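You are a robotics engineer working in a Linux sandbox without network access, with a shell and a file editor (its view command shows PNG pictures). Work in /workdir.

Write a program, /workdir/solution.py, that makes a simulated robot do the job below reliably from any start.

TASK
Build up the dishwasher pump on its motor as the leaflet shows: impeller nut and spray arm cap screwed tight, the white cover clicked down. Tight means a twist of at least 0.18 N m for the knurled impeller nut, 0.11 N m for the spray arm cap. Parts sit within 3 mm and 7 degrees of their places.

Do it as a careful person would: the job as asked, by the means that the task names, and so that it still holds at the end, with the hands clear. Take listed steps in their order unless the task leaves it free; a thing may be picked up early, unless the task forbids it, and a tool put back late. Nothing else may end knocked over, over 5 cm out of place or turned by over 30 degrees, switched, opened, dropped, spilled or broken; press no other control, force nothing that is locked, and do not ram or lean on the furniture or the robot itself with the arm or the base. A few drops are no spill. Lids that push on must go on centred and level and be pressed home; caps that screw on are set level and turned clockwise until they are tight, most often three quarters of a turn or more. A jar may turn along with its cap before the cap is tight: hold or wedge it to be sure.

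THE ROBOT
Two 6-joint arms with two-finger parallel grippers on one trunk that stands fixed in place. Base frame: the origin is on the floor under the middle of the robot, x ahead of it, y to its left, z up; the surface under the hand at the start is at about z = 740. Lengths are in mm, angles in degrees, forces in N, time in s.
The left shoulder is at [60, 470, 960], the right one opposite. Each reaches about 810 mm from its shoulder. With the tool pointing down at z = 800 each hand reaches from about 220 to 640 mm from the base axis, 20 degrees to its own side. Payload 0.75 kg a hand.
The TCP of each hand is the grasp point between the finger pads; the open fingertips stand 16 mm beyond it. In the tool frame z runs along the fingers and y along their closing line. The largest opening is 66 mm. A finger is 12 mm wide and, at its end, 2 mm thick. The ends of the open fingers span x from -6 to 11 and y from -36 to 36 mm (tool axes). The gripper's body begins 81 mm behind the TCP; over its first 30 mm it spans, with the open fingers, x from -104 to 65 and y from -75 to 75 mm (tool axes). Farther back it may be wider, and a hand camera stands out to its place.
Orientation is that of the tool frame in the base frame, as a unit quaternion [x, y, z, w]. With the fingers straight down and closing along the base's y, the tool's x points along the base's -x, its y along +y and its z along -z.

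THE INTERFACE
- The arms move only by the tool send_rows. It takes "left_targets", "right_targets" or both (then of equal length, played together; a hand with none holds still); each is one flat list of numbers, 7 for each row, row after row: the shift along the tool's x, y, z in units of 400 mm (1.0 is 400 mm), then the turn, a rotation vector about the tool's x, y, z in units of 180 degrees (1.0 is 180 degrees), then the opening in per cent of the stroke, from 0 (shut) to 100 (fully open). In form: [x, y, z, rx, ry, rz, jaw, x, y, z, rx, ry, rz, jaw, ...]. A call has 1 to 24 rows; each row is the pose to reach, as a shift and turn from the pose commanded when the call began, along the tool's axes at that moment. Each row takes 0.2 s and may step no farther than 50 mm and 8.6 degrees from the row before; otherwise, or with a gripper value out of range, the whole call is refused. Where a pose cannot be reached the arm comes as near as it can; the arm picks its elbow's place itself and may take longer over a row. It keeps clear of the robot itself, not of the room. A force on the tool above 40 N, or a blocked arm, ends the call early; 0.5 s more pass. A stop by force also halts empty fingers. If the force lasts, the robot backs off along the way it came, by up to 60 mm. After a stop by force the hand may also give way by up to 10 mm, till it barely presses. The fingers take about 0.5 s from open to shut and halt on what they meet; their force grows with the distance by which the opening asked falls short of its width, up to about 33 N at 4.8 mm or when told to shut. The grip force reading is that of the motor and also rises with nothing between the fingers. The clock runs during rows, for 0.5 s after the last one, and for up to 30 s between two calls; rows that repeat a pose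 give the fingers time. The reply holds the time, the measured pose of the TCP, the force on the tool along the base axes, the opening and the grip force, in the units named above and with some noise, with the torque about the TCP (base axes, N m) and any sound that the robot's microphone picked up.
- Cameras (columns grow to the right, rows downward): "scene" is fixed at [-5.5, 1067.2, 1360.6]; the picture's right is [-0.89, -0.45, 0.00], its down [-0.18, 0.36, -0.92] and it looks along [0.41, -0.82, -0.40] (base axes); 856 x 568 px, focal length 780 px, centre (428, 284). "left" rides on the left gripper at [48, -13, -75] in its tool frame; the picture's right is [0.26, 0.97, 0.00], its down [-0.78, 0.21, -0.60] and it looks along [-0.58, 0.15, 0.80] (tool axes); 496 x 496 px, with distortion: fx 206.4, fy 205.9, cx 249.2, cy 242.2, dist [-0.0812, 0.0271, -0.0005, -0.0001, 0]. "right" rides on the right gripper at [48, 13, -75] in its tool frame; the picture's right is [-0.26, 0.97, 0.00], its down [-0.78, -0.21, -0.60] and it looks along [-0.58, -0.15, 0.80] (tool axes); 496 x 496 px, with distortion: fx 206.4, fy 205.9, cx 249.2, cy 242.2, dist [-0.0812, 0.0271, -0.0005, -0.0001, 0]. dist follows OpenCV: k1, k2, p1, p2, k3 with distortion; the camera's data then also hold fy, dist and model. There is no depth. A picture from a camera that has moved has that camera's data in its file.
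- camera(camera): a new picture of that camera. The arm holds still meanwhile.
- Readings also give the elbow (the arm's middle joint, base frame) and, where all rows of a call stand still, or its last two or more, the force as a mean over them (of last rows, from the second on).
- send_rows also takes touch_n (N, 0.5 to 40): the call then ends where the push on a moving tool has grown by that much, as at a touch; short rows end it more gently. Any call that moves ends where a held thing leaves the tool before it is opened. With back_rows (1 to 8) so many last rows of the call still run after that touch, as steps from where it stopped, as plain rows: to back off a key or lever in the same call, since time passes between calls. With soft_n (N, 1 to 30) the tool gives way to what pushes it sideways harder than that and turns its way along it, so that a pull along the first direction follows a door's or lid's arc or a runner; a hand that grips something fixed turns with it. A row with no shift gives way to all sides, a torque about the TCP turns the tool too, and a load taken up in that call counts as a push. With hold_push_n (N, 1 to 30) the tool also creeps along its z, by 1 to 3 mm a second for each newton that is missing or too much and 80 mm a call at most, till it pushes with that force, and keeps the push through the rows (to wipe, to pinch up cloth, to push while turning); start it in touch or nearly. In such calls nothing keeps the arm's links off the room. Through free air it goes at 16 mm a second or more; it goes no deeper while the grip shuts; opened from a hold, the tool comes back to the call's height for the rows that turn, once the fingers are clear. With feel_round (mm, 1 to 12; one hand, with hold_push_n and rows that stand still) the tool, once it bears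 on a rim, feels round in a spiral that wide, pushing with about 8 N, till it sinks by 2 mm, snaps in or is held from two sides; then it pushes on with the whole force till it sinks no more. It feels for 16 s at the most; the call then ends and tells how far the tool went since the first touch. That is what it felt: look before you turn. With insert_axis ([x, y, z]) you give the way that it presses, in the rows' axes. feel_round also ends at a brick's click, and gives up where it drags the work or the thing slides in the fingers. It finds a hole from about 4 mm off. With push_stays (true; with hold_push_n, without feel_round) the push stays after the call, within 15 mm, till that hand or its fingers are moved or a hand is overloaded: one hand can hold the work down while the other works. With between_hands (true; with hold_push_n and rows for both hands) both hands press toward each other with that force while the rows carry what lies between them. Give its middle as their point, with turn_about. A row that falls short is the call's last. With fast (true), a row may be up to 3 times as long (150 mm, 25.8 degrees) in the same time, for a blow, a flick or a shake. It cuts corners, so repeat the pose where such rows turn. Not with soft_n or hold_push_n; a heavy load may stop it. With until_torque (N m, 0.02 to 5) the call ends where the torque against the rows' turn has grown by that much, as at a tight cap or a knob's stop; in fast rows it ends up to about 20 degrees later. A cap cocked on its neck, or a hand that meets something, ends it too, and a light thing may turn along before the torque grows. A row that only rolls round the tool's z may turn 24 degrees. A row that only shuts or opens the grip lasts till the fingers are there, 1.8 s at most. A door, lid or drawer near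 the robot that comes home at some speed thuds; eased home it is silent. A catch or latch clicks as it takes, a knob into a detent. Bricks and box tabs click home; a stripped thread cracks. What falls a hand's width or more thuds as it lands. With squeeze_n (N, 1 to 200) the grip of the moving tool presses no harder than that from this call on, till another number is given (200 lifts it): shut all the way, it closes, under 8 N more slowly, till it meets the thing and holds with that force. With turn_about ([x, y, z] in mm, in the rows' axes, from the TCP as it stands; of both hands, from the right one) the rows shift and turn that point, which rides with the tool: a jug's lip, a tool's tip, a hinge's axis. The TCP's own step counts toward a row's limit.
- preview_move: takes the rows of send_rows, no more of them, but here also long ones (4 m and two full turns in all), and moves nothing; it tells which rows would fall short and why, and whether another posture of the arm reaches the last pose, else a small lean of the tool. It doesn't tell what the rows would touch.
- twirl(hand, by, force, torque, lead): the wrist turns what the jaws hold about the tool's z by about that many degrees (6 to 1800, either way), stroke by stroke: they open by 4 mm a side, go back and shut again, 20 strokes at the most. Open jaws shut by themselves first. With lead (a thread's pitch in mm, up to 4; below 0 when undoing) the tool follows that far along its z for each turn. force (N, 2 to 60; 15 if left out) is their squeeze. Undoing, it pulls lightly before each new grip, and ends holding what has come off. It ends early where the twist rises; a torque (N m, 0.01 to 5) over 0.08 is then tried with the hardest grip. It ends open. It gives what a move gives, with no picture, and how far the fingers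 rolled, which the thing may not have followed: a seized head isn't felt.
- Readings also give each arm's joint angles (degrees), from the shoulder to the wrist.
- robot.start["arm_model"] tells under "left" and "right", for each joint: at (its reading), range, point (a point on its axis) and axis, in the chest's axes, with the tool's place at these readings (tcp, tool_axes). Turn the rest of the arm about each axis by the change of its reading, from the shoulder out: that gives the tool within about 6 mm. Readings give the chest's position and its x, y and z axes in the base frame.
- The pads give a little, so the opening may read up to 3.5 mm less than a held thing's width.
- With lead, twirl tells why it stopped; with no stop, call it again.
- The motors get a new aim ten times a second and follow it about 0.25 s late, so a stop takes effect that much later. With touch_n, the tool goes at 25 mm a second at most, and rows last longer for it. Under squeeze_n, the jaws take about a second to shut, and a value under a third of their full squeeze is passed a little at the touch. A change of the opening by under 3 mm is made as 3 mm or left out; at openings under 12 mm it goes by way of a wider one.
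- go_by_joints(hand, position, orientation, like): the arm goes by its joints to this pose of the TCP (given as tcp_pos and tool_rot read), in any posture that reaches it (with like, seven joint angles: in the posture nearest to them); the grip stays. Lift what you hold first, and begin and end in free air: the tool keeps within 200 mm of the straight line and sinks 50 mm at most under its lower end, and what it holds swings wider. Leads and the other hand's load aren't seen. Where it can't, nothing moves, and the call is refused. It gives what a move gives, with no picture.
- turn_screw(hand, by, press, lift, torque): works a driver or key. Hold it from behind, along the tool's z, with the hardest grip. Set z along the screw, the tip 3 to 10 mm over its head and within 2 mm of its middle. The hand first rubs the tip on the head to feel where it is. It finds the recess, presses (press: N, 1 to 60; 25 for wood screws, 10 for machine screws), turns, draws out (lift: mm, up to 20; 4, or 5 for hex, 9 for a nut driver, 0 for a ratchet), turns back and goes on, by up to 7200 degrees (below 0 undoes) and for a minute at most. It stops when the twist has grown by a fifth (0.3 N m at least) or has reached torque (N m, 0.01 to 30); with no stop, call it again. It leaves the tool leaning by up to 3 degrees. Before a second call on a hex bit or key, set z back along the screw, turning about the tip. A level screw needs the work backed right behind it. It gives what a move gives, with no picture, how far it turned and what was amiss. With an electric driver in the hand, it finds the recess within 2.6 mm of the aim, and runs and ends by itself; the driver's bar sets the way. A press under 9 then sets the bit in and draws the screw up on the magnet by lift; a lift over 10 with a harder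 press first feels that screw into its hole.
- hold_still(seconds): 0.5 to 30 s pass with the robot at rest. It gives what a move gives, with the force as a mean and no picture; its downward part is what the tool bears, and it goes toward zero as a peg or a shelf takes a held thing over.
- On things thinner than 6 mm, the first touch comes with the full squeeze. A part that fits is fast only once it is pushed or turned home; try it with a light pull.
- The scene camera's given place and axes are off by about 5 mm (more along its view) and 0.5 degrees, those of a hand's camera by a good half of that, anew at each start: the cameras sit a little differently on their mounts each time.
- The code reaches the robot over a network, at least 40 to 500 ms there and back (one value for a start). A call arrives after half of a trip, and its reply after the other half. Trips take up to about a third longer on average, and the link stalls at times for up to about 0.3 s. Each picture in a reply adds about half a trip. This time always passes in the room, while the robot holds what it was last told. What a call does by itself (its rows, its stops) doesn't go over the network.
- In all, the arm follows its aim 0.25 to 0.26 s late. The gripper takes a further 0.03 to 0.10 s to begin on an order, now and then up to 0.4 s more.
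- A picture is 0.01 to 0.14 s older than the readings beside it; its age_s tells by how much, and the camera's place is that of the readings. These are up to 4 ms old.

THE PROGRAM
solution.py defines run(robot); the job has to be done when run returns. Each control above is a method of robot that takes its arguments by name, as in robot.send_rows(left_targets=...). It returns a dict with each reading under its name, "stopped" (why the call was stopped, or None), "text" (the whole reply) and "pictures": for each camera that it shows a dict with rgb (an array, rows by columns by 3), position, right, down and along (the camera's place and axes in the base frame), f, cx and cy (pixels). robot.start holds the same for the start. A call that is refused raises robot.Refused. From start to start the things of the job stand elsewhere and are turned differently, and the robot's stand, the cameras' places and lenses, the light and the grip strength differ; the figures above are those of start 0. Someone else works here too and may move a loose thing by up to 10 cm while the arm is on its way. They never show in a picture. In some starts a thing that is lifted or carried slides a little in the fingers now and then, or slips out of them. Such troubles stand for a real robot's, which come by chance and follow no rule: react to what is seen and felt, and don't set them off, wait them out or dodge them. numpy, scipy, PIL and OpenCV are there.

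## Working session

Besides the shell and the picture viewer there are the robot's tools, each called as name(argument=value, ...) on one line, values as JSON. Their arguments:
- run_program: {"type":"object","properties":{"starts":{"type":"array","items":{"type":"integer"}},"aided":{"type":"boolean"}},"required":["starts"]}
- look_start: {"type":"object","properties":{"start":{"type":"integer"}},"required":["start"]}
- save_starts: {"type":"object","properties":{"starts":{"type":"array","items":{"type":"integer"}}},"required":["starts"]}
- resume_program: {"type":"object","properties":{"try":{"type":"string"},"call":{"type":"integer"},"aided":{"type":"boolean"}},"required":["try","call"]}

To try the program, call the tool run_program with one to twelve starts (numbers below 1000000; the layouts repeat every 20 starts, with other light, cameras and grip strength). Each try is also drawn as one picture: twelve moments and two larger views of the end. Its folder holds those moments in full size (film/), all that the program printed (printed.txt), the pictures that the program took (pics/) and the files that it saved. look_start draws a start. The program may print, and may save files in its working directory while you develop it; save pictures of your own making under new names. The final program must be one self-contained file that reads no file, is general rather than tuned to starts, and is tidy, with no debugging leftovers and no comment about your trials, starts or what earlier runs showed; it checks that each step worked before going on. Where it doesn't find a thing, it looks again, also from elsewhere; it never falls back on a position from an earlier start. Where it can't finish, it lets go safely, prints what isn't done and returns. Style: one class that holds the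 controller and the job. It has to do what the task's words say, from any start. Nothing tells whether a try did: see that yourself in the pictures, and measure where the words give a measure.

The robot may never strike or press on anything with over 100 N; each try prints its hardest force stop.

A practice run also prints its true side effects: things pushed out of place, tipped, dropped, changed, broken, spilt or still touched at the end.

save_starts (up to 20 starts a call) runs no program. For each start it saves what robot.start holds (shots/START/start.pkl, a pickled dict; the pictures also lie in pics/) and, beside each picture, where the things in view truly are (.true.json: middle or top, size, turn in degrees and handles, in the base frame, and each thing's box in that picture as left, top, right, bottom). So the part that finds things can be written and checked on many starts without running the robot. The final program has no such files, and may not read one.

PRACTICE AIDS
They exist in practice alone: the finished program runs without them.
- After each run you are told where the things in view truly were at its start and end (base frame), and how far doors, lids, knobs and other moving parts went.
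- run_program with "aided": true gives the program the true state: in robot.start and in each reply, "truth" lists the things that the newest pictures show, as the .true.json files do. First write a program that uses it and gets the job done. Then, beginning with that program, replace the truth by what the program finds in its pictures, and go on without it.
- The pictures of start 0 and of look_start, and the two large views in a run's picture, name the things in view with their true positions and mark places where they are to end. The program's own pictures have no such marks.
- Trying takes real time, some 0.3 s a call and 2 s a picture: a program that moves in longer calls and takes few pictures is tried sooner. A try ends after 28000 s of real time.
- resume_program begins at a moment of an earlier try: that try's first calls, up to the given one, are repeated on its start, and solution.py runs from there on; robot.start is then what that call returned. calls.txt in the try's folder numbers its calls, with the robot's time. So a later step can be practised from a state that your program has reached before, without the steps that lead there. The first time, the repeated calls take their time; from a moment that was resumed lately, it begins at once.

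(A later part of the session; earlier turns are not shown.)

View /workdir/tmp/a.png

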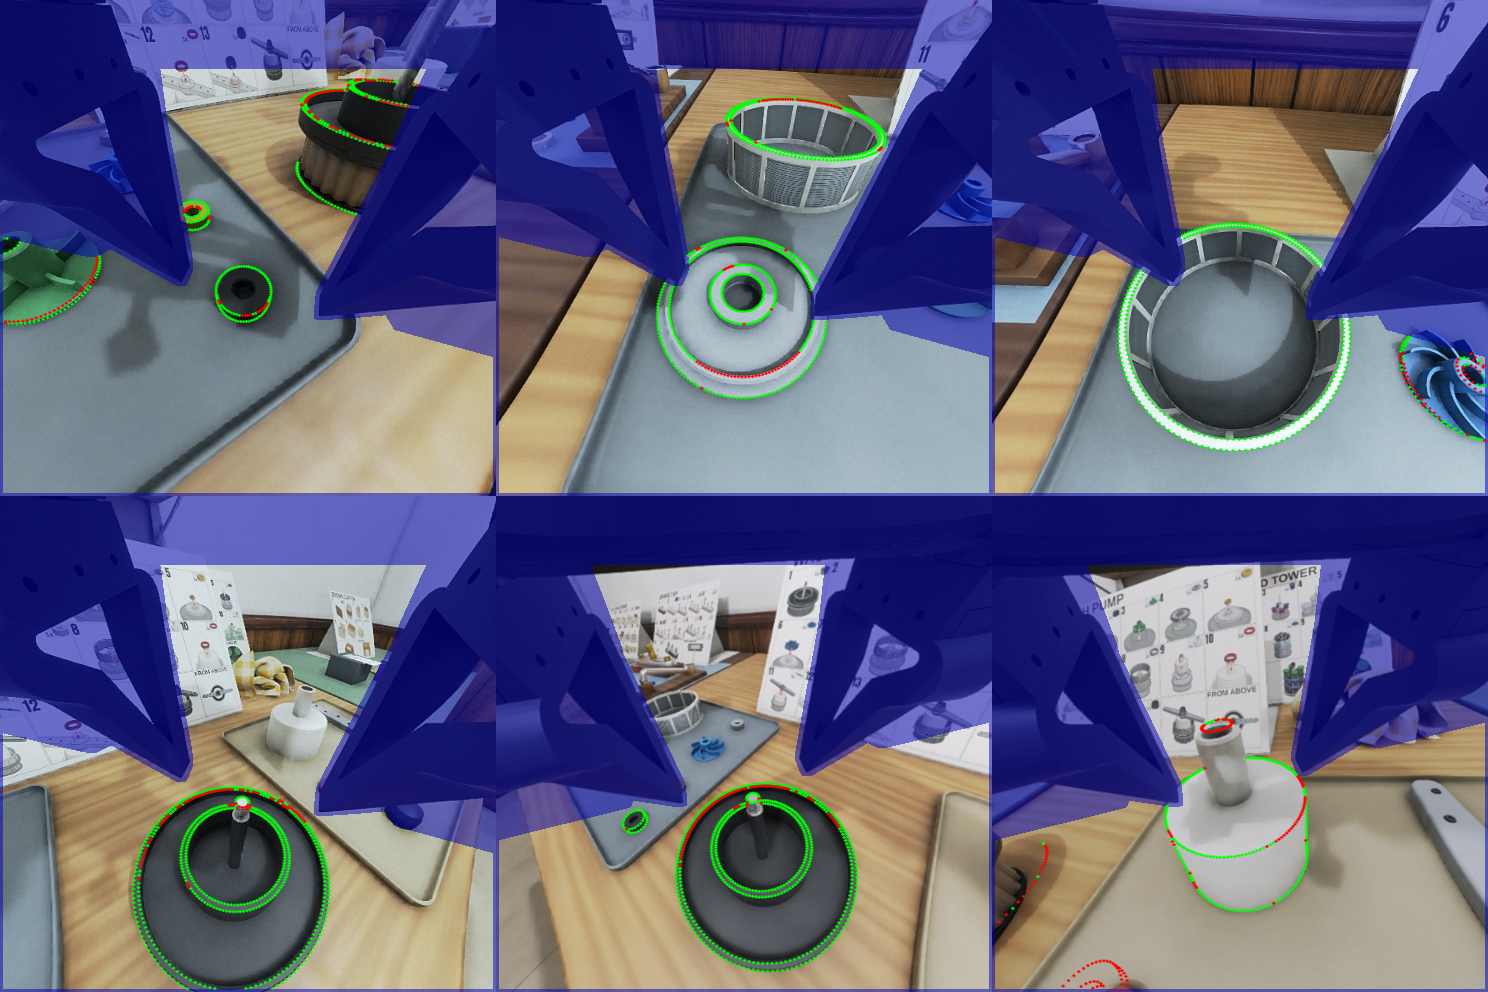

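```bash
cd /workdir; ls; ls dev runs tools; cat dev/kin.py
```

```text
dev
pics
runs
shots
solution.py
start0
tmp
tools
dev:
__pycache__
ba.py
cam.py
fit.py
kin.py
m_finger.py
m_motor.py
m_parts.py
vis.py

runs:
002_start1
003_start2
004_start3
005_start8
006_start8
007_start10
007_start16
007_start8

tools:
logv.py
mont.py
import numpy as np, pickle
from scipy.spatial.transform import Rotation as Rot
np.set_printoptions(precision=2,suppress=True,linewidth=170)
def rz(a):
    a=np.radians(a);c,s=np.cos(a),np.sin(a);return np.array([[c,-s,0],[s,c,0],[0,0,1]])
def ry(a):
    a=np.radians(a);c,s=np.cos(a),np.sin(a);return np.array([[c,0,s],[0,1,0],[-s,0,c]])
def rx(a):
    a=np.radians(a);c,s=np.cos(a),np.sin(a);return np.array([[1,0,0],[0,c,-s],[0,s,c]])
SH={'left':np.array([60,470,960.]),'right':np.array([60,-470,960.])}
SG={'left':-1,'right':1}
UP=np.array([59.5,0,300.]); L2=300.; L3=199.75
def fk(h,q):
    "q: 6 angles, all about +z/+y (sign-normalised)"
    R=rz(q[0])@ry(q[1]); p=SH[h]+R@UP
    R=R@ry(q[2]); p=p+R[:,2]*L2
    R=R@rz(q[3])@ry(q[4])@rz(q[5]); return p+R[:,2]*L3,R
def ik(h,p,R):
    w=np.array(p)-R[:,2]*L3-SH[h]
    az=np.degrees(np.arctan2(w[1],w[0])); r=np.hypot(w[0],w[1]); d=np.hypot(r,w[2])
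    L1=np.linalg.norm(UP); a0=np.degrees(np.arctan2(UP[0],UP[2]))
    c=np.clip((d*d-L1*L1-L2*L2)/(2*L1*L2),-1,1); b=np.arccos(c)
    up=np.degrees(np.arctan2(r,w[2])-np.arctan2(L2*np.sin(b),L1+L2*c))
    q2=up-a0; q3=np.degrees(b)+a0
    M=(rz(az)@ry(q2+q3)).T@R
    q5=np.degrees(np.arccos(np.clip(M[2,2],-1,1)))
    q4=np.degrees(np.arctan2(M[1,2],M[0,2])); q6=np.degrees(np.arctan2(M[2,1],-M[2,0]))
    return np.array([az,q2,q3,q4,q5,q6])
def qread(h,r):
    a=np.array(r[h+'_joint angles']); s=SG[h]
    return np.array([s*a[0],a[1],a[3],s*a[4],a[5],s*a[6]])
def pose(h,p,lean=0,roll=0):
    v=np.array(p[:2])-SH[h][:2]; az=np.degrees(np.arctan2(v[1],v[0]))
    return np.array(p,float),rz(az)@ry(180-lean)@rz(roll)
def wristd(h,p,R): return np.linalg.norm(np.array(p)-R[:,2]*L3-SH[h])
class J:
    def __init__(s,robot):
        s.r=robot; s.last=robot.start; s.log=[]
        s.cmd={h:s.read(h) for h in('left','right')}
        s.jaw={'left':100,'right':100}; s.verbose=True
    def read(s,h):
        return np.array(s.last[h+'_tcp_pos']),Rot.from_quat(s.last[h+'_tool_rot']).as_matrix()
    def q(s,h): return ik(h,*s.read(h))
    def rows(s,h,p,R,step=30,hold=0):
        p0,R0=s.cmd[h]
        d=R0.T@(np.array(p)-p0); w=Rot.from_matrix(R0.T@R).as_rotvec(degrees=True)
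        n=max(1,int(np.ceil(max(np.linalg.norm(d)/step,np.linalg.norm(w)/8))))
        rows=[]
        for i in range(1,n+1+hold): k=min(i,n);rows+=list(d*k/n/400)+list(w*k/n/180)+[s.jaw[h]]
        return rows
    def move(s,h,p,R,jaw=None,step=30,hold=0,**kw):
        if jaw is not None: s.jaw[h]=jaw
        if wristd(h,p,R)>595: print('FAR',wristd(h,p,R))
        s.last=s.r.send_rows(**{h+'_targets':s.rows(h,p,R,step,hold)},**kw)
        s.cmd[h]=(np.array(p,float),R)
        q,Q=s.read(h)
        s.log.append(dict(kind='move',h=h,cmd=s.cmd[h],r=s.last))
        if s.verbose: print(h,'cmd',np.round(p,1),'err',q-p,'dq',s.q(h)-ik(h,p,R),'F',s.last[h+'_contact_force'],s.last[h+'_wrist_torque'],s.last['stopped'])
        return s.last
    def go(s,h,p,lean=0,roll=0,**kw): return s.move(h,*pose(h,p,lean,roll),**kw)
    def pic(s,c,tag=''):
        r=s.r.camera(camera=c); s.log.append(dict(kind='pic',c=c,tag=tag,r=r,last=s.last)); return r
    def save(s): pickle.dump(s.log,open('log.pkl','wb'))
    def truth(s,name):
        return [np.array(t['centre']) for t in s.last.get('truth',[]) if name in t['name']]
def settle(j,h,p,R,tol=1.0,n=4,**kw):
    qd=ik(h,p,R); v=j.verbose; j.verbose=False
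    dq=qd-j.q(h)
    lag=np.where(dq>0,[.15,.55,.3,.2,.1,.2],[-.15,-1.7,-.15,-.2,-.1,-.2])*(np.abs(dq)>.3)
    j.move(h,*fk(h,qd+lag),**kw)
    for i in range(n):
        if np.linalg.norm(j.read(h)[0]-p)<tol: break
        e=qd-j.q(h); qc=ik(h,*j.cmd[h])
        j.move(h,*fk(h,qc+np.clip(e,-1.5,1.5)*[1,1,1,.5,.5,.5]))
    j.verbose=v
    if v: print(h,'settle',p,'err',j.read(h)[0]-p)
def go2(j,h,p,lean=0,roll=0,**kw):
    while wristd(h,*pose(h,p,lean,roll))>585 and lean<60: lean+=2
    settle(j,h,*pose(h,p,lean,roll),**kw)
def radial(h,p):
    v=np.array(p[:2])-SH[h][:2]; return np.r_[v/np.linalg.norm(v),0]
```

```bash
cd /workdir; cat dev/cam.py dev/vis.py dev/ba.py; cat tools/*.py
```

```text
import numpy as np, cv2
def cam_of(p):
    return np.array([p['right'],p['down'],p['along']],float).T, np.array(p['position'],float)
def proj_c(p,X):
    x=X[...,0]/X[...,2]; y=X[...,1]/X[...,2]
    if 'dist' in p:
        k1,k2,p1,p2,_=p['dist']; r2=x*x+y*y; g=1+k1*r2+k2*r2*r2
        x,y=x*g+2*p1*x*y+p2*(r2+2*x*x), y*g+p1*(r2+2*y*y)+2*p2*x*y
    return np.stack([p['f']*x+p['cx'],p.get('fy',p['f'])*y+p['cy']],-1)
def proj(p,X,cam=None):
    R,t=cam or cam_of(p); return proj_c(p,(np.asarray(X,float)-t)@R)
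def unproj(p,uv):
    K=np.array([[p['f'],0,p['cx']],[0,p.get('fy',p['f']),p['cy']],[0,0,1]])
    uv=np.asarray(uv,float)
    n=cv2.undistortPointsIter(uv.reshape(-1,1,2),K,np.array(p.get('dist',np.zeros(5)),float),None,None,(3,40,1e-9)).reshape(-1,2)
    return np.c_[n,np.ones(len(n))].reshape(uv.shape[:-1]+(3,))
import numpy as np, cv2, itertools
from cam import *
from fit import hidden, normals, crop, draw
from scipy.spatial.transform import Rotation as Rot
FL=[((4,-.09,16.1),(-1,.01,15.3),5),((-2.39,.27,13),(-19.13,4.93,-34),30),((8.95,4.35,12),(13.57,13.37,-10),25)]
HULLS=[[(8,0,16.8),(8,2.4,16.8),(-1.7,0,15.1),(-1.7,2.4,15.1),(-23,6,-45),(-23,45,-45),(17,5,-27),(17.3,20.5,-27)],
       [(x,y,z) for x,z in((17,-25),(27,-30),(32,-40),(28,-52),(-22,-45),(-30,-70),(10,-70)) for y in(5.5,45)]]
def mount0(h):
    s=1 if h=='left' else -1
    R=np.array([[0.256*s, 0.9667, 0.0], [-0.7745, 0.2055*s, -0.5983], [-0.5785, 0.1525*s, 0.8013]]).T
    U,_,V=np.linalg.svd(R); return U@V,np.array([48.15,-12.9*s,-74.4])
def flines(gap):
    out=[]
    for s in(-1,1):
        m=np.array([1,s,1])
        for i,(a,b,n) in enumerate(FL):
            a=np.array(a);b=np.array(b);k=np.linspace(0,1,n)[:,None]
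            out.append(np.c_[(a+(b-a)*k+[0,gap/2,0])*m,np.tile((b-a)*m/np.linalg.norm(b-a)*s*(1 if i==2 else -1),(n,1))])
    out=np.vstack(out); return out[:,:3],out[:,3:]
def chan(p,w):
    key=('ch',tuple(w))
    if key not in p: p[key]=cv2.GaussianBlur(p['rgb'].astype(np.float32)@np.array(w,np.float32),(0,0),.7)
    return p[key]
GREY=(1/3,1/3,1/3); DARK=(-1/3,-1/3,-1/3)
def rm(im,g,i=cv2.INTER_LINEAR):
    g=g.astype(np.float32); return cv2.remap(im,g[...,0],g[...,1],i,borderMode=cv2.BORDER_REPLICATE)
def edge(im,uv,n,w,thr=1.5,full=8):
    "im falls along n"
    s=np.arange(-w-1,w+1.01,.5); t=np.c_[-n[:,1],n[:,0]]
    pr=sum(rm(im,uv[:,None]+s[None,:,None]*n[:,None]+o*t[:,None],cv2.INTER_CUBIC) for o in(-1,0,1))/3
    g=pr[:,:-2]-pr[:,2:]; s=s[1:-1]
    pk=np.zeros_like(g); pk[:,1:-1]=np.where((g[:,1:-1]>=g[:,:-2])&(g[:,1:-1]>g[:,2:]),np.maximum(g[:,1:-1],0),0)
    k=np.clip(np.argmax(np.sqrt(pk)*np.exp(-.5*(s/(w*.7))**2),1),1,len(s)-2); i=np.arange(len(k))
    a,b,c=g[i,k-1],g[i,k],g[i,k+1]; o=s[k]+.5*np.clip(.5*(a-c)/(a-2*b+c-1e-9),-1,1)
    return o,np.where(pk[i,k]>thr,np.minimum(b/full,1),0)
def gap(p): return p['last'][p['hand']+'_finger_gap']
def calib_mount(P):
    R0,t0=mount0(P[0]['hand']); O=np.array(list(itertools.product(np.arange(-10,10.1,.8),repeat=3))); sc=0
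    for p in P[:2]:
        X,T=flines(gap(p)); X=(X-t0)@R0; uv,n=normals(p,X,T@R0); U=proj_c(p,X[None]-(O@R0)[:,None]); im=np.log(chan(p,GREY)+30)
        sc=sc+np.clip(rm(im,U+2*n)-rm(im,U-2*n),-.2,.6).mean(1)
    d=np.r_[0,0,0,O[sc.argmax()]]
    def tc(d,X): return (X-t0-d[3:])@R0@Rot.from_rotvec(d[:3],degrees=True).as_matrix()
    for w in(4,3,2,1.5,1.5):
        H=np.diag(1/np.array([.3,.3,.3,3,3,3])**2); b=-H@d
        for p in P:
            X,T=flines(gap(p)); uv,n=normals(p,tc(d,X),T@R0); o,wt=edge(chan(p,DARK),uv,n,w,4,20)
            Jm=np.stack([((proj_c(p,tc(d+e*1e-3,X))-uv)*n).sum(1)/1e-3 for e in np.eye(6)],1); wt=wt/(1+(o/(w*.3))**2)/.6**2
            H+=Jm.T@(Jm*wt[:,None]); b+=Jm.T@(o*wt)
        d=d+np.linalg.solve(H,b)
    return R0@Rot.from_rotvec(d[:3],degrees=True).as_matrix(),t0+d[3:],d
def fmask(p,M):
    m=np.zeros((496,496),np.uint8)
    for s in(-1,1):
        for H in HULLS:
            X=((np.array(H,float)+[0,gap(p)/2,0])*[1,s,1]-M[1])@M[0]
            k=np.linspace(0,1,12)[:,None,None,None]; X=(X[:,None]*k+X[None]*(1-k)).reshape(-1,3); X=X[X[:,2]>.45*np.hypot(X[:,0],X[:,1])]
            if len(X)>2: cv2.fillConvexPoly(m,cv2.convexHull(proj_c(p,X).round().astype(np.int32)),1)
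    m[430:]=1
    m=cv2.dilate(m,np.ones((7,7),np.uint8)); m[:3]=1;m[:,:3]=1;m[:,-3:]=1
    return m
def tube_samples(m,eye,step=2.5,f=206):
    "circles: (r,z,side) side=+1 outer,-1 bore"
    X=[];T=[];I=[]
    for k,(r,z,side) in enumerate(m['c']):
        n=int(np.clip(2*np.pi*r*f/np.linalg.norm(eye-[0,0,z])/step,16,160)); a=np.arange(n)*2*np.pi/n
        X.append(np.c_[r*np.cos(a),r*np.sin(a),np.full(n,z)]); T.append(np.c_[-np.sin(a),np.cos(a),0*a]*side); I+=[k]*n
    D=np.hypot(eye[0],eye[1]); a0=np.arctan2(eye[1],eye[0])
    for k,(r,z0,z1) in enumerate(m['l']):
        n=int((z1-z0)*f*D/np.linalg.norm(eye-[0,0,(z0+z1)/2])**2/step)
        if D<r*1.2 or n<1: continue
        z=z0+(z1-z0)*(np.arange(n)+.5)/n
        for s in(-1,1):
            a=a0+s*np.arccos(r/D); X.append(np.c_[np.full(n,r*np.cos(a)),np.full(n,r*np.sin(a)),z]); T.append(np.tile([0,0,s*1.],(n,1))); I+=[len(m['c'])+k]*n
    X=np.vstack(X);T=np.vstack(T);I=np.array(I)
    v=~hidden(X,eye,m['t']); X,T,I=X[v],T[v],I[v]
    d=X-eye; d/=np.linalg.norm(d,axis=1,keepdims=True); out=np.cross(d,T); out/=np.linalg.norm(out,axis=1,keepdims=True)+1e-9
    Y=X+out*.8
    sil=~hidden(Y-d*30,None,m['t']) if False else ~seg_hit(Y-d*200,Y+d*200,m['t'])
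    return X,T,I,sil
def seg_hit(A,B,tubes,eps=0.):
    d=B-A; hit=np.zeros(len(A),bool)
    dz=np.where(np.abs(d[:,2])<1e-6,1e-6,d[:,2]); a=(d[:,:2]**2).sum(1)+1e-12; b=(A[:,:2]*d[:,:2]).sum(1); c=(A[:,:2]**2).sum(1)
    for ri,ro,z0,z1 in tubes:
        t0=(z0+eps-A[:,2])/dz; t1=(z1-eps-A[:,2])/dz
        lo=np.clip(np.minimum(t0,t1),0,1); hi=np.clip(np.maximum(t0,t1),0,1)
        tm=np.clip(-b/a,lo,hi); f=lambda t:np.sqrt(np.maximum(a*t*t+2*b*t+c,0))
        hit|=(hi>lo)&(f(tm)<ro-eps)&(np.maximum(f(lo),f(hi))>(ri+eps if ri>0 else -1))
    return hit
GREEN=(-.5,1,-.5);BLUE=(-1,0,1);YEL=(.5,.5,-1);RED=(1,-1,0);WHITE=(0,0,1)
MOD={
'dishwasher pump motor':dict(z=740,ch=DARK,c=[(70,56,1),(67,56,-1),(37.7,70.5,1),(34.3,70.5,-1),(3.6,123,1),(62,0,1)],l=[],t=[(0,62,0,42),(0,70,42,46.5),(67,70,46.5,56),(34.3,37.7,46.5,70.5),(0,5,46.5,111),(0,3.6,111,123)]),
'shaft seal':dict(ch=DARK,c=[(14,8.7,1),(14,.3,1)],l=[(14,0,9)],t=[(0,14,.3,8.7)]),
'brass washer':dict(ch=YEL,c=[(11,7.7,1),(11,.3,1),(5.7,7.3,-1)],l=[(11,0,8)],t=[(5.7,11,.3,7.3)]),
'knurled impeller nut':dict(ch=GREY,c=[(12.7,12,1),(4.3,11.2,-1)],l=[],t=[(4.3,12.7,0,11.2)]),
'green drain impeller':dict(ch=GREEN,c=[(28,3,1),(28,0,1),(5.4,28.3,-1)],l=[],t=[(0,28,0,3),(5.4,9,3,28.3)]),
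'blue wash impeller':dict(ch=BLUE,c=[(30,3,1),(30,0,1),(5.4,19.3,-1),(9.2,20,1)],l=[],t=[(0,30,0,3),(5.4,9,3,19.3)]),
'pump plate':dict(ch=GREY,c=[(46,3,1),(38.3,8,-1),(16.8,13,1),(10.7,13,-1)],l=[],t=[(10.7,46,0,3),(38.3,41,3,8),(10.7,16.8,3,13)]),
'mesh filter':dict(ch=GREY,c=[(65,45,1),(61.5,45,-1)],l=[],t=[(61.5,65,0,45)]),
'red bearing ring':dict(ch=RED,c=[(20,7.7,1),(20,.3,1),(13.3,7.5,-1),(13.3,.5,-1)],l=[(20,0,8)],t=[(13.3,20,.3,7.5)]),
'pump cover':dict(ch=WHITE,c=[(45,53,1),(46,0,1),(8.4,102,-1)],l=[(45.7,0,50)],t=[(0,45,0,53),(8.4,12.3,53,102)]),
'spray arm':dict(ch=WHITE,c=[(25,18,1),(13.3,17.5,-1)],l=[],t=[(13.3,25,0,17.5)]),
'spray arm cap':dict(ch=DARK,c=[(18,24,1),(19.7,0,1)],l=[(19.7,0,15)],t=[(0,19.7,0,15),(0,18,15,24)])}
def observe(p,m,R,t,w,mask):
    "R,t body->camera"
    X,T,I,sil=tube_samples(m,-R.T@t); Xc=X@R.T+t; v=Xc[:,2]>.5*np.hypot(Xc[:,0],Xc[:,1]); X,T,I,sil,Xc=X[v],T[v],I[v],sil[v],Xc[v]
    if not len(X): return None
    uv,n=normals(p,Xc,T@R.T); n=-n; k=np.clip(uv.round().astype(int),0,495); v=mask[k[:,1],k[:,0]]==0
    if v.sum()<8: return None
    X,I,sil,uv,n=X[v],I[v],sil[v],uv[v],n[v]
    o1,w1=edge(chan(p,m['ch']),uv,n,w); o2,w2=edge(chan(p,GREY),uv,n,w)
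    o=np.where(sil,o1,o2); wt=np.where(sil,w1,w2*.5)
    return dict(X=X,I=I,sil=sil,uv=uv,n=n,o=o,wt=wt)
import sys; sys.path.insert(0,'/workdir/tools'); sys.path.insert(0,'/workdir/dev')
from logv import *; from vis import *; from kin import *
def readpose(p):
    R0,t0=mount0(p['hand']); Rc,c=cam_of(p); U,_,V=np.linalg.svd(Rc); R=U@V@R0.T
    return np.array(p['last'][p['hand']+'_tcp_pos']),R
def campose(p,M,d):
    t,R=readpose(p); R=R@Rot.from_rotvec(d[:3],degrees=True).as_matrix(); t=t+R@d[3:]
    return R@M[0],t+R@M[1]
def things(p):
    return [(t['name'],np.r_[t['centre'][:2],t['foot_top_z'][0]]) for t in p['truth'] if t['name'] in MOD]
def score(p,M,d,mask,w):
    Rc,c=campose(p,M,d); H=np.zeros((6,6)); b=np.zeros(6); tot=0;cnt=0; obs=[]
    for name,x in things(p):
        if np.linalg.norm(x-c)>330: continue
        o=observe(p,MOD[name],Rc.T,Rc.T@(x-c),w,mask)
        if o is None: continue
        Jm=np.stack([((proj(p,o['X']+x,campose(p,M,d+e*1e-3))-o['uv'])*o['n']).sum(1)/1e-3 for e in np.eye(6)],1)
        wt=o['wt']/(1+(o['o']/(w*.35))**2); H+=Jm.T@(Jm*wt[:,None]); b+=Jm.T@(o['o']*wt); tot+=(o['wt']*(np.abs(o['o'])<.8)).sum(); cnt+=len(wt); o['name']=name; obs.append(o)
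    return H,b,tot/max(cnt,1),obs
def solve(p,M,d0,mask,sched=(8,6,4,3,2,2,1.5,1.5)):
    d=d0.copy(); L=np.diag(1/np.array([2,2,2,4,4,4.])**2)
    for w in sched:
        for i in range(2):
            H,b,s,obs=score(p,M,d,mask,w); d=d+np.linalg.solve(H+L,b-L@(d-d0))
    return d,s,obs,np.sqrt(np.diag(np.linalg.inv(H+L)))
if __name__=='__main__':
    P=pics(sys.argv[1]); out=[]
    for h in('left','right'):
        Q=[p for p in P if p['hand']==h]; M=calib_mount(Q[::3]); print(h,M[2]); best=np.array([1,-1.7,-.5,0,0,0]) if h=='left' else np.array([0,0,0,0,0,0.]); best=max((solve(Q[0],M,np.r_[a,b,0,x,y,z],fmask(Q[0],M)) for a in(-3,0,3) for b in (-4,0) for x in(-5,5) for y in(-5,5) for z in(-5,5)),key=lambda c:c[1])[0]
        for i,p in enumerate(Q):
            mask=fmask(p,M); c=[solve(p,M,d0,mask) for d0 in (best,np.zeros(6))]; d,s,obs,sd=max(c,key=lambda c:c[1])
            if s>.5: best=d
            q=ik(h,*readpose(p)); print(i,p['tag'][-8:],q.round(0),d,sd.round(1),round(s,2)); out.append(dict(h=h,q=q,d=d,sd=sd,s=s,obs=obs,M=M,i=[k for k,x in enumerate(P) if x is p][0]))
    pickle.dump(out,open('/workdir/tmp/ba.pkl','wb'))
    ims=[]
    for k in (0,8,24,30,37,42):
        o=out[k]; p=P[o['i']]; im=p['rgb'].copy(); im[fmask(p,o['M'])>0]//=2; im[fmask(p,o['M'])>0]+=np.array([0,0,90],np.uint8)
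        for b in o['obs']:
            g=(np.abs(b['o'])<.8)&(b['wt']>0); draw(p,b['uv'][g],1,im,(0,255,0)); draw(p,b['uv'][~g],1,im,(255,0,0))
        ims.append(im[::-1,::-1])
    sheet(ims,3,'/workdir/tmp/a.png')
import pickle,sys,numpy as np
from PIL import Image,ImageDraw
def pics(run):
    L=pickle.load(open(f'/workdir/runs/{run}/log.pkl','rb'))
    return [dict(e['r']['pictures'][e['c']],tag=e['tag'],hand=e['c'],last=e['last'],truth=e['r'].get('truth')) for e in L if e['kind']=='pic']
def sheet(ims,cols,out,labels=None):
    w=max(i.shape[1] for i in ims);h=max(i.shape[0] for i in ims)
    W=Image.new('RGB',(w*cols,h*((len(ims)+cols-1)//cols)))
    for k,i in enumerate(ims):
        I=Image.fromarray(np.ascontiguousarray(i))
        if labels: d=ImageDraw.Draw(I); d.rectangle((0,0,6*len(str(labels[k]))+4,11),fill=0); d.text((2,0),str(labels[k]),fill=(255,255,0))
        W.paste(I,(w*(k%cols),h*(k//cols)))
    W.save(out)
import sys
from PIL import Image, ImageDraw
# mont.py out cols scale rot files...
out,cols,scale,rot=sys.argv[1],int(sys.argv[2]),float(sys.argv[3]),int(sys.argv[4])
fs=sys.argv[5:]
ims=[Image.open(f).convert('RGB') for f in fs]
ims=[i.rotate(rot) if rot else i for i in ims]
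w=int(max(i.width for i in ims)*scale); h=int(max(i.height for i in ims)*scale)
W=Image.new('RGB',(w*cols,h*((len(ims)+cols-1)//cols)))
for k,(i,f) in enumerate(zip(ims,fs)):
    i=i.resize((int(i.width*scale),int(i.height*scale)),Image.LANCZOS)
    d=ImageDraw.Draw(i); d.rectangle((0,0,130,12),fill=(0,0,0)); d.text((2,0),f.split('/')[-1],fill=(255,255,0))
    W.paste(i,(w*(k%cols),h*(k//cols)))
W.save(out)
```

View /workdir/start0/pics/000_scene.png

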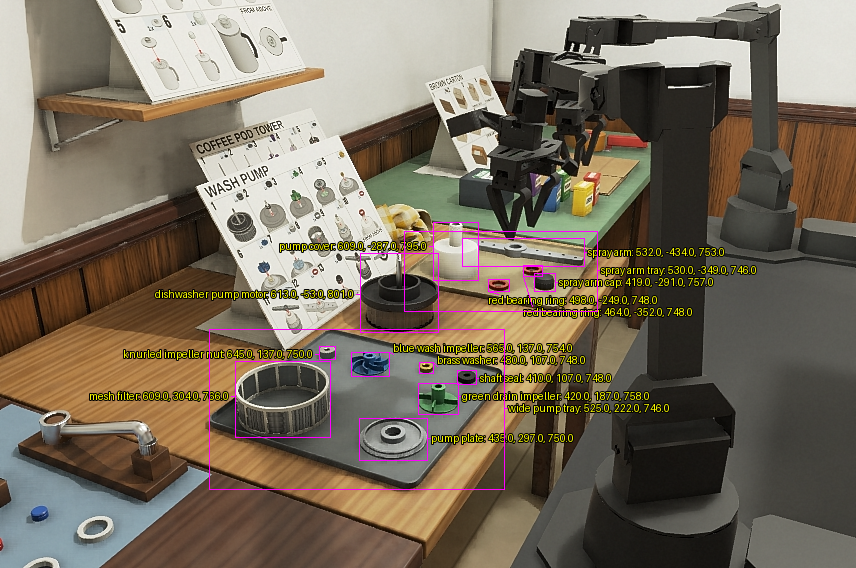

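```bash
cd /workdir; cat dev/fit.py | head -60; cat solution.py; cat > dev/kfit.py <<'E'
import sys; sys.path.insert(0,'/workdir/tools'); sys.path.insert(0,'/workdir/dev')
from ba import *
out=pickle.load(open('/workdir/tmp/ba.pkl','rb'))
for o in out: print(o['h'][0],o['i'],o['q'].round(0),o['d'],o['sd'].round(1),round(o['s'],2))
E
python dev/kfit.py
```

```text
import numpy as np, cv2
from cam import *
from scipy.spatial.transform import Rotation as Rot
from scipy.optimize import least_squares
def hidden(X,eye,tubes,eps=0.25):
    d=eye-X; hid=np.zeros(len(X),bool)
    dz=np.where(np.abs(d[:,2])<1e-6,1e-6,d[:,2]); a=(d[:,:2]**2).sum(1)+1e-12; b=(X[:,:2]*d[:,:2]).sum(1); c=(X[:,:2]**2).sum(1)
    for ri,ro,z0,z1 in tubes:
        t0=(z0+eps-X[:,2])/dz; t1=(z1-eps-X[:,2])/dz
        lo=np.clip(np.minimum(t0,t1),0,1); hi=np.clip(np.maximum(t0,t1),0,1)
        tm=np.clip(-b/a,lo,hi); f=lambda t:np.sqrt(np.maximum(a*t*t+2*b*t+c,0))
        hid|=(hi>lo)&(f(tm)<ro-eps)&(np.maximum(f(lo),f(hi))>(ri+eps if ri>0 else -1))
    return hid
def samples(circles,limbs,tubes,eye,f=206,step=2.5):
    "returns points, tangents, ids, params(theta or z-fraction)"
    X=[];T=[];I=[];A=[]
    for k,(r,z) in enumerate(circles):
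        n=int(np.clip(2*np.pi*r*f/np.linalg.norm(eye-[0,0,z])/step,16,200)); a=np.arange(n)*2*np.pi/n
        X.append(np.c_[r*np.cos(a),r*np.sin(a),np.full(n,z)]); T.append(np.c_[-np.sin(a),np.cos(a),0*a]); I+= [k]*n; A.append(a)
    D=np.hypot(eye[0],eye[1]); a0=np.arctan2(eye[1],eye[0])
    for k,(r,z0,z1) in enumerate(limbs):
        if D<r*1.2: continue
        L=(z1-z0)*f*D/np.linalg.norm(eye-[0,0,(z0+z1)/2])**2; n=int(L/step)
        if n<1: continue
        z=z0+(z1-z0)*(np.arange(n)+.5)/n
        for s in(-1,1):
            a=a0+s*np.arccos(r/D); X.append(np.c_[np.full(n,r*np.cos(a)),np.full(n,r*np.sin(a)),z]); T.append(np.tile([0,0,1.],(n,1))); I+=[len(circles)+k]*n; A.append(np.full(n,a))
    X=np.vstack(X);T=np.vstack(T);I=np.array(I);A=np.concatenate(A)
    v=~hidden(X,eye,tubes)
    return X[v],T[v],I[v],A[v]
def prep(p,s=0.7):
    if 'img' not in p: p['img']=cv2.GaussianBlur(np.log(p['rgb'].astype(np.float32)+40),(0,0),s)
    return p['img']
def normals(p,Xc,Tc):
    uv=proj_c(p,Xc); t=proj_c(p,Xc+Tc*.1)-uv; t/=np.linalg.norm(t,axis=1,keepdims=True)+1e-12
    return uv,np.c_[t[:,1],-t[:,0]]
def profile(p,uv,n,w):
    s=np.arange(-w-1,w+1.01,.5); t=np.c_[-n[:,1],n[:,0]]; out=0
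    for o in(-1,0,1):
        g=(uv[:,None]+s[None,:,None]*n[:,None]+o*t[:,None]).astype(np.float32)
        out=out+cv2.remap(prep(p),g[...,0],g[...,1],cv2.INTER_CUBIC,borderMode=cv2.BORDER_REPLICATE)
    d=(out[:,2:]-out[:,:-2])/3
    return s[1:-1],np.sqrt((d*d).mean(-1))
def measure(p,uv,n,w,thr=0.008):
    s,g=profile(p,uv,n,w)
    pk=np.zeros_like(g); pk[:,1:-1]=np.where((g[:,1:-1]>=g[:,:-2])&(g[:,1:-1]>g[:,2:]),g[:,1:-1],0)
    k=np.clip(np.argmax(np.sqrt(pk)*np.exp(-.5*(s/(w*.7))**2),1),1,len(s)-2); i=np.arange(len(k))
    a,b,c=g[i,k-1],g[i,k],g[i,k+1]; o=s[k]+.5*np.clip(.5*(a-c)/(a-2*b+c-1e-9),-1,1)
    ok=(pk[i,k]>thr)&(uv>3).all(1)&(uv<492).all(1)
    return o,np.where(ok,np.minimum(b/0.04,1),0)
def draw(p,uv,scale,img,col=(255,0,0),org=(0,0)):
    for u in uv: cv2.circle(img,(int(((u[0]-org[0]+.5)*scale-.5)*16),int(((u[1]-org[1]+.5)*scale-.5)*16)),14,col,-1,cv2.LINE_AA,4)
def crop(p,uv,size=400,extra=None):
    lo=uv.min(0);hi=uv.max(0);c=(lo+hi)/2;s=max(hi-lo)/2*1.1+5; k=size/(2*s); org=c-s
    M=np.array([[1/k,0,org[0]-.5+.5/k],[0,1/k,org[1]-.5+.5/k]])
    im=cv2.warpAffine(p['rgb'],M,(size,size),flags=cv2.INTER_CUBIC|cv2.WARP_INVERSE_MAP)
    im=((im/255.)**.7*255).astype(np.uint8)
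    draw(p,uv,k,im,(255,0,255),org)
    if extra is not None: draw(p,extra,k,im,(0,255,0),org)
    return im[::-1,::-1]
import sys; sys.path.insert(0,'/workdir/dev')
from kin import *
def run(robot):
    j=J(robot); j.verbose=False
    for h,s in (('left',1),('right',-1)):
        go2(j,h,[330,s*400,1150],55,n=0)
        for jaw in (100,66,33,0):
            j.move(h,*j.cmd[h],jaw=jaw,hold=3); j.pic(h,jaw); print(j.last[h+'_finger_gap'],j.last[h+'_grasp_force'])
    j.save()
l 0 [-48.  27. 111.   0.  42.   0.] [ 2.1  -1.44 -0.89 -1.13 -2.79  0.83] [0.1 0.1 0.1 0.1 0.1 0.2] 0.59
l 1 [-48.  33.  99.  -0.  49.  -0.] [ 1.87 -1.88 -0.89 -0.66 -3.22 -0.08] [0.1 0.1 0.  0.1 0.1 0.1] 0.56
l 2 [-48.  22. 125.   2.   7.  -2.] [ 0.58 -1.4  -1.79 -1.68  1.36 -2.07] [0.1 0.1 0.1 0.1 0.1 0.2] 0.59
l 3 [-48.  22. 110.  -0.  48.  60.] [-0.26 -2.38 -0.84 -3.1  -1.57 -0.79] [0.2 0.1 0.1 0.1 0.2 0.2] 0.56
l 4 [-31.  25. 112.  -0.  44.   1.] [ 1.96 -1.4  -0.94 -0.42 -1.1   1.01] [0.1 0.1 0.  0.1 0.2 0.1] 0.48
l 5 [-31.  29. 100.  -0.  51.  -0.] [ 1.71 -1.31 -0.85 -0.76 -2.16  0.35] [0.1 0.1 0.  0.1 0.1 0.1] 0.47
l 6 [-31.  19. 126.  -1.  10.   1.] [ 1.14 -1.92 -1.6  -0.93  3.5   0.93] [0.1 0.1 0.1 0.1 0.1 0.1] 0.5
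l 7 [-31.  19. 111.   0.  51.  60.] [-0.06 -2.61 -0.61 -1.44 -0.26  1.22] [0.1 0.2 0.1 0.3 0.2 0.2] 0.58
l 8 [-13.  17. 128.  -1.  34.   1.] [ 1.31 -1.07 -1.13 -0.18  0.57  1.29] [0.1 0.  0.1 0.1 0.1 0.1] 0.63
l 9 [-13.  22. 118.  -0.  41.  -0.] [ 1.48 -1.08 -0.9  -0.17  0.07  0.5 ] [0.1 0.  0.1 0.1 0.1 0.1] 0.65
l 10 [-14.  13. 141.   2.   0.  -3.] [-0.35 -1.16 -1.31 -0.17  3.29 -0.78] [0.1 0.  0.1 0.1 0.1 0.1] 0.51
l 11 [-13.  10. 127.  -1.  42.  60.] [-0.31 -1.73 -1.13 -0.22 -0.02 -0.03] [0.1 0.1 0.1 0.1 0.2 0.2] 0.68
l 12 [-42.  34.  97.   0.  48.  -0.] [ 2.62 -1.62 -0.75 -0.44 -2.22  0.58] [0.2 0.2 0.1 0.1 0.1 0.2] 0.51
l 13 [-42.  40.  84.   0.  56.  -0.] [ 2.31 -0.49 -0.91 -1.46 -2.68  0.32] [0.1 0.2 0.1 0.2 0.1 0.2] 0.56
l 14 [-42.  29. 113.  -1.  13.   1.] [ 1.41  1.52 -1.98 -1.36  1.79 -1.21] [0.1 0.3 0.1 0.1 0.1 0.2] 0.47
l 15 [-41.  30.  97.   0.  53.  60.] [ 0.07 -2.6  -0.65 -2.21 -0.52 -0.32] [0.1 0.1 0.  0.1 0.1 0.1] 0.49
l 16 [-33.  41.  82.  -0.  57.  -0.] [ 1.09 -1.12 -1.03  0.29 -2.59  0.5 ] [0.2 0.2 0.1 0.1 0.2 0.1] 0.65
l 17 [-33.  48.  66.  -0.  67.   0.] [ 1.94 -1.06 -0.32 -0.68 -2.24 -0.51] [0.3 0.2 0.2 0.2 0.3 0.2] 0.69
l 18 [-33.  34.  99.  -1.  22.   1.] [ 0.77 -0.84 -1.44 -0.92  1.69 -2.14] [0.3 0.2 0.2 0.1 0.2 0.2] 0.57
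l 19 [-32.  37.  81.  -0.  62.  60.] [-0.08 -2.55 -0.71 -1.12 -1.82 -0.21] [0.1 0.1 0.  0.1 0.2 0.2] 0.57
l 20 [-28.  56.  54.  -0.  70.   0.] [ 2.91 -2.74 -0.16  1.42 -1.48 -0.19] [0.5 0.5 0.1 0.2 0.2 0.2] 0.78
l 21 [-28.  61.  44.  -0.  68.   0.] [ 3.   -1.89 -0.09  1.   -1.1  -3.43] [1.7 1.6 1.8 0.6 1.6 1.2] 0.93
l 22 [-28.  46.  78.  -0.  32.   0.] [ 2.07 -1.51  0.56  0.5   0.65 -3.7 ] [1.2 0.9 1.8 0.1 0.9 0.4] 0.7
l 23 [-28.  53.  52.  -0.  75.  60.] [ 0.04 -3.04  0.05 -0.42 -1.97 -0.45] [0.3 0.5 0.2 0.6 0.4 0.5] 0.63
l 24 [-14.  32.  89.  -0.  59.   0.] [ 1.71 -1.41 -0.39  0.41 -0.8   2.  ] [0.1 0.2 0.1 0.2 0.1 0.1] 0.66
l 25 [-14.  40.  66.  -0.  74.  -0.] [ 2.28 -1.53  0.01  1.1  -0.54  0.53] [0.2 0.3 0.1 0.6 0.3 0.4] 0.61
l 26 [-15.  17. 123.  -1.  20.   1.] [ 0.62 -0.98 -1.19 -0.02  2.88 -1.3 ] [0.1 0.1 0.  0.1 0.2 0.1] 0.64
l 27 [-14.  27.  86.  -0.  68.  60.] [ 0.13 -2.39 -0.21 -1.08 -0.54  0.95] [0.1 0.1 0.1 0.3 0.3 0.2] 0.67
l 28 [-56.  31.  69.   0.  65.  -0.] [ 1.85 -1.71 -0.45 -0.68 -4.31 -3.28] [0.6 0.2 1.9 0.5 0.5 0.2] 0.62
l 29 [-55.  37.  65.   1.  54.   1.] [ 1.53 -1.09 -0.52 -2.94 -3.06 -2.15] [0.1 0.2 0.1 0.3 0.4 0.4] 0.64
l 30 [-56.  34.  74.   0.  58.  -0.] [ 1.77 -1.68 -0.54 -1.52 -3.95 -2.85] [0.6 0.2 1.9 0.3 0.3 0.1] 0.55
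l 31 [-56.  33.  79.   1.  38.  -0.] [ 1.17 -1.05 -1.   -3.58 -1.66 -2.94] [0.1 0.1 0.1 0.1 0.2 0.3] 0.56
l 32 [-56.  29.  92.   0.  39.  -0.] [ 1.42 -1.36 -1.31 -2.32 -2.43 -3.07] [0.2 0.1 0.3 0.1 0.2 0.1] 0.5
l 33 [-56.  30.  99.   1.  17.  -1.] [ 0.41 -1.4  -1.23 -3.24 -0.05 -2.83] [0.1 0.1 0.1 0.1 0.1 0.1] 0.42
l 34 [-55.  20. 117.  -1.  12.   1.] [ 0.65 -1.63 -1.55 -2.16  0.74 -3.26] [0.1 0.1 0.1 0.2 0.2 0.2] 0.55
l 35 [-56.  27.  86.   0.  67.  -0.] [ 2.49 -1.41 -0.33 -0.91 -4.58 -1.83] [0.1 0.1 0.1 0.2 0.2 0.2] 0.54
r 36 [57. 36. 60. -0. 69.  0.] [-4.26 -1.22  1.25  2.11  2.02 -5.  ] [0.6 0.2 1.9 0.5 0.6 0.2] 0.63
r 37 [57. 38. 67. -0. 61.  0.] [-3.15 -1.24  4.47  0.99  1.11 -3.68] [0.1 0.1 0.1 0.3 0.3 0.1] 0.59
r 38 [57. 32. 85. -0. 43.  0.] [-2.68 -0.87  4.71  0.21 -1.74 -4.61] [0.7 0.1 1.8 0.2 1.  0.2] 0.47
r 39 [57. 30. 80. -0. 70.  0.] [-4.91 -1.42  3.86  3.28  1.93 -3.94] [0.1 0.1 0.1 0.3 0.3 0.2] 0.48
r 40 [32. 34. 77.  0. 70. -0.] [-4.58 -0.05  4.06 -0.98  0.48  1.77] [0.1 0.1 0.1 0.3 0.2 0.2] 0.67
r 41 [32. 35. 72.  0. 63. -0.] [-4.07 -0.8   4.6   0.46 -1.38  0.22] [0.1 0.2 0.1 0.2 0.2 0.2] 0.76
r 42 [ 32.  22. 110.   1.  23.  -1.] [-3.75 -1.61 -0.38  1.07 -7.87  0.45] [0.2 0.2 0.3 0.2 0.2 0.2] 0.51
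r 43 [ 32.  16. 125.   1.  14.  -1.] [ -2.51   0.63   4.16  -2.95 -11.33  -1.37] [0.3 0.2 0.1 0.3 0.6 0.3] 0.27
r 44 [44. 34. 99. -0. 47.  0.] [-1.08  0.85  0.3   0.44  2.03 -1.93] [0.4 0.3 0.2 0.1 0.2 0.2] 0.39
r 45 [44. 39. 86. -0. 55.  0.] [-1.92 -0.23  1.37 -0.53  5.25 -0.92] [0.5 0.9 0.5 0.5 0.4 0.7] 0.59
r 46 [ 44.  28. 114.  -1.  13.   1.] [-3.84  0.25  1.24 -1.26 -4.23 -3.12] [0.4 0.4 0.3 0.1 0.2 0.2] 0.58
r 47 [44. 29. 98.  0. 53. 60.] [-1.97  3.37  5.24  0.85  1.28 -0.1 ] [0.1 0.1 0.  0.1 0.1 0.1] 0.55
r 48 [ 49.  21. 120.   0.  40.  -0.] [-2.    1.17  5.8  -1.    2.38  1.85] [0.1 0.1 0.1 0.1 0.2 0.3] 0.32
r 49 [ 49.  25. 109.   0.  47.  -0.] [-0.13  4.23  4.96 -4.17  5.24 -2.93] [0.2 0.1 0.1 0.2 0.2 0.3] 0.27
r 50 [ 49.  15. 133.  -0.   6.   0.] [-2.51  0.41  0.2  -0.9  -3.12 -1.  ] [0.2 0.1 0.2 0.1 0.2 0.3] 0.2
r 51 [ 49.  14. 118.   0.  47.  60.] [-1.73  3.26  5.33  1.98  2.21 -2.97] [0.1 0.1 0.1 0.2 0.3 0.4] 0.47
r 52 [ 19.  23. 119.   1.  39.  -0.] [-2.16 -0.08  5.51 -0.91 -0.1  -2.03] [0.3 0.4 0.1 0.2 0.1 0.2] 0.67
r 53 [ 19.  26. 108.   1.  46.  -1.] [-3.28 -1.9   5.47 -0.64  0.01 -3.69] [1.1 1.1 1.9 0.7 1.5 0.8] 0.84
r 54 [ 19.  17. 133.   4.   5.  -4.] [-2.86 -0.4   0.63 -1.92 -6.1  -2.19] [0.9 0.4 1.8 0.1 0.9 0.2] 0.68
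r 55 [ 19.  16. 117.   1.  46.  59.] [ 0.57 -0.79  2.58  2.94  3.75  0.82] [0.4 0.5 0.1 0.6 0.5 0.3] 0.33
```

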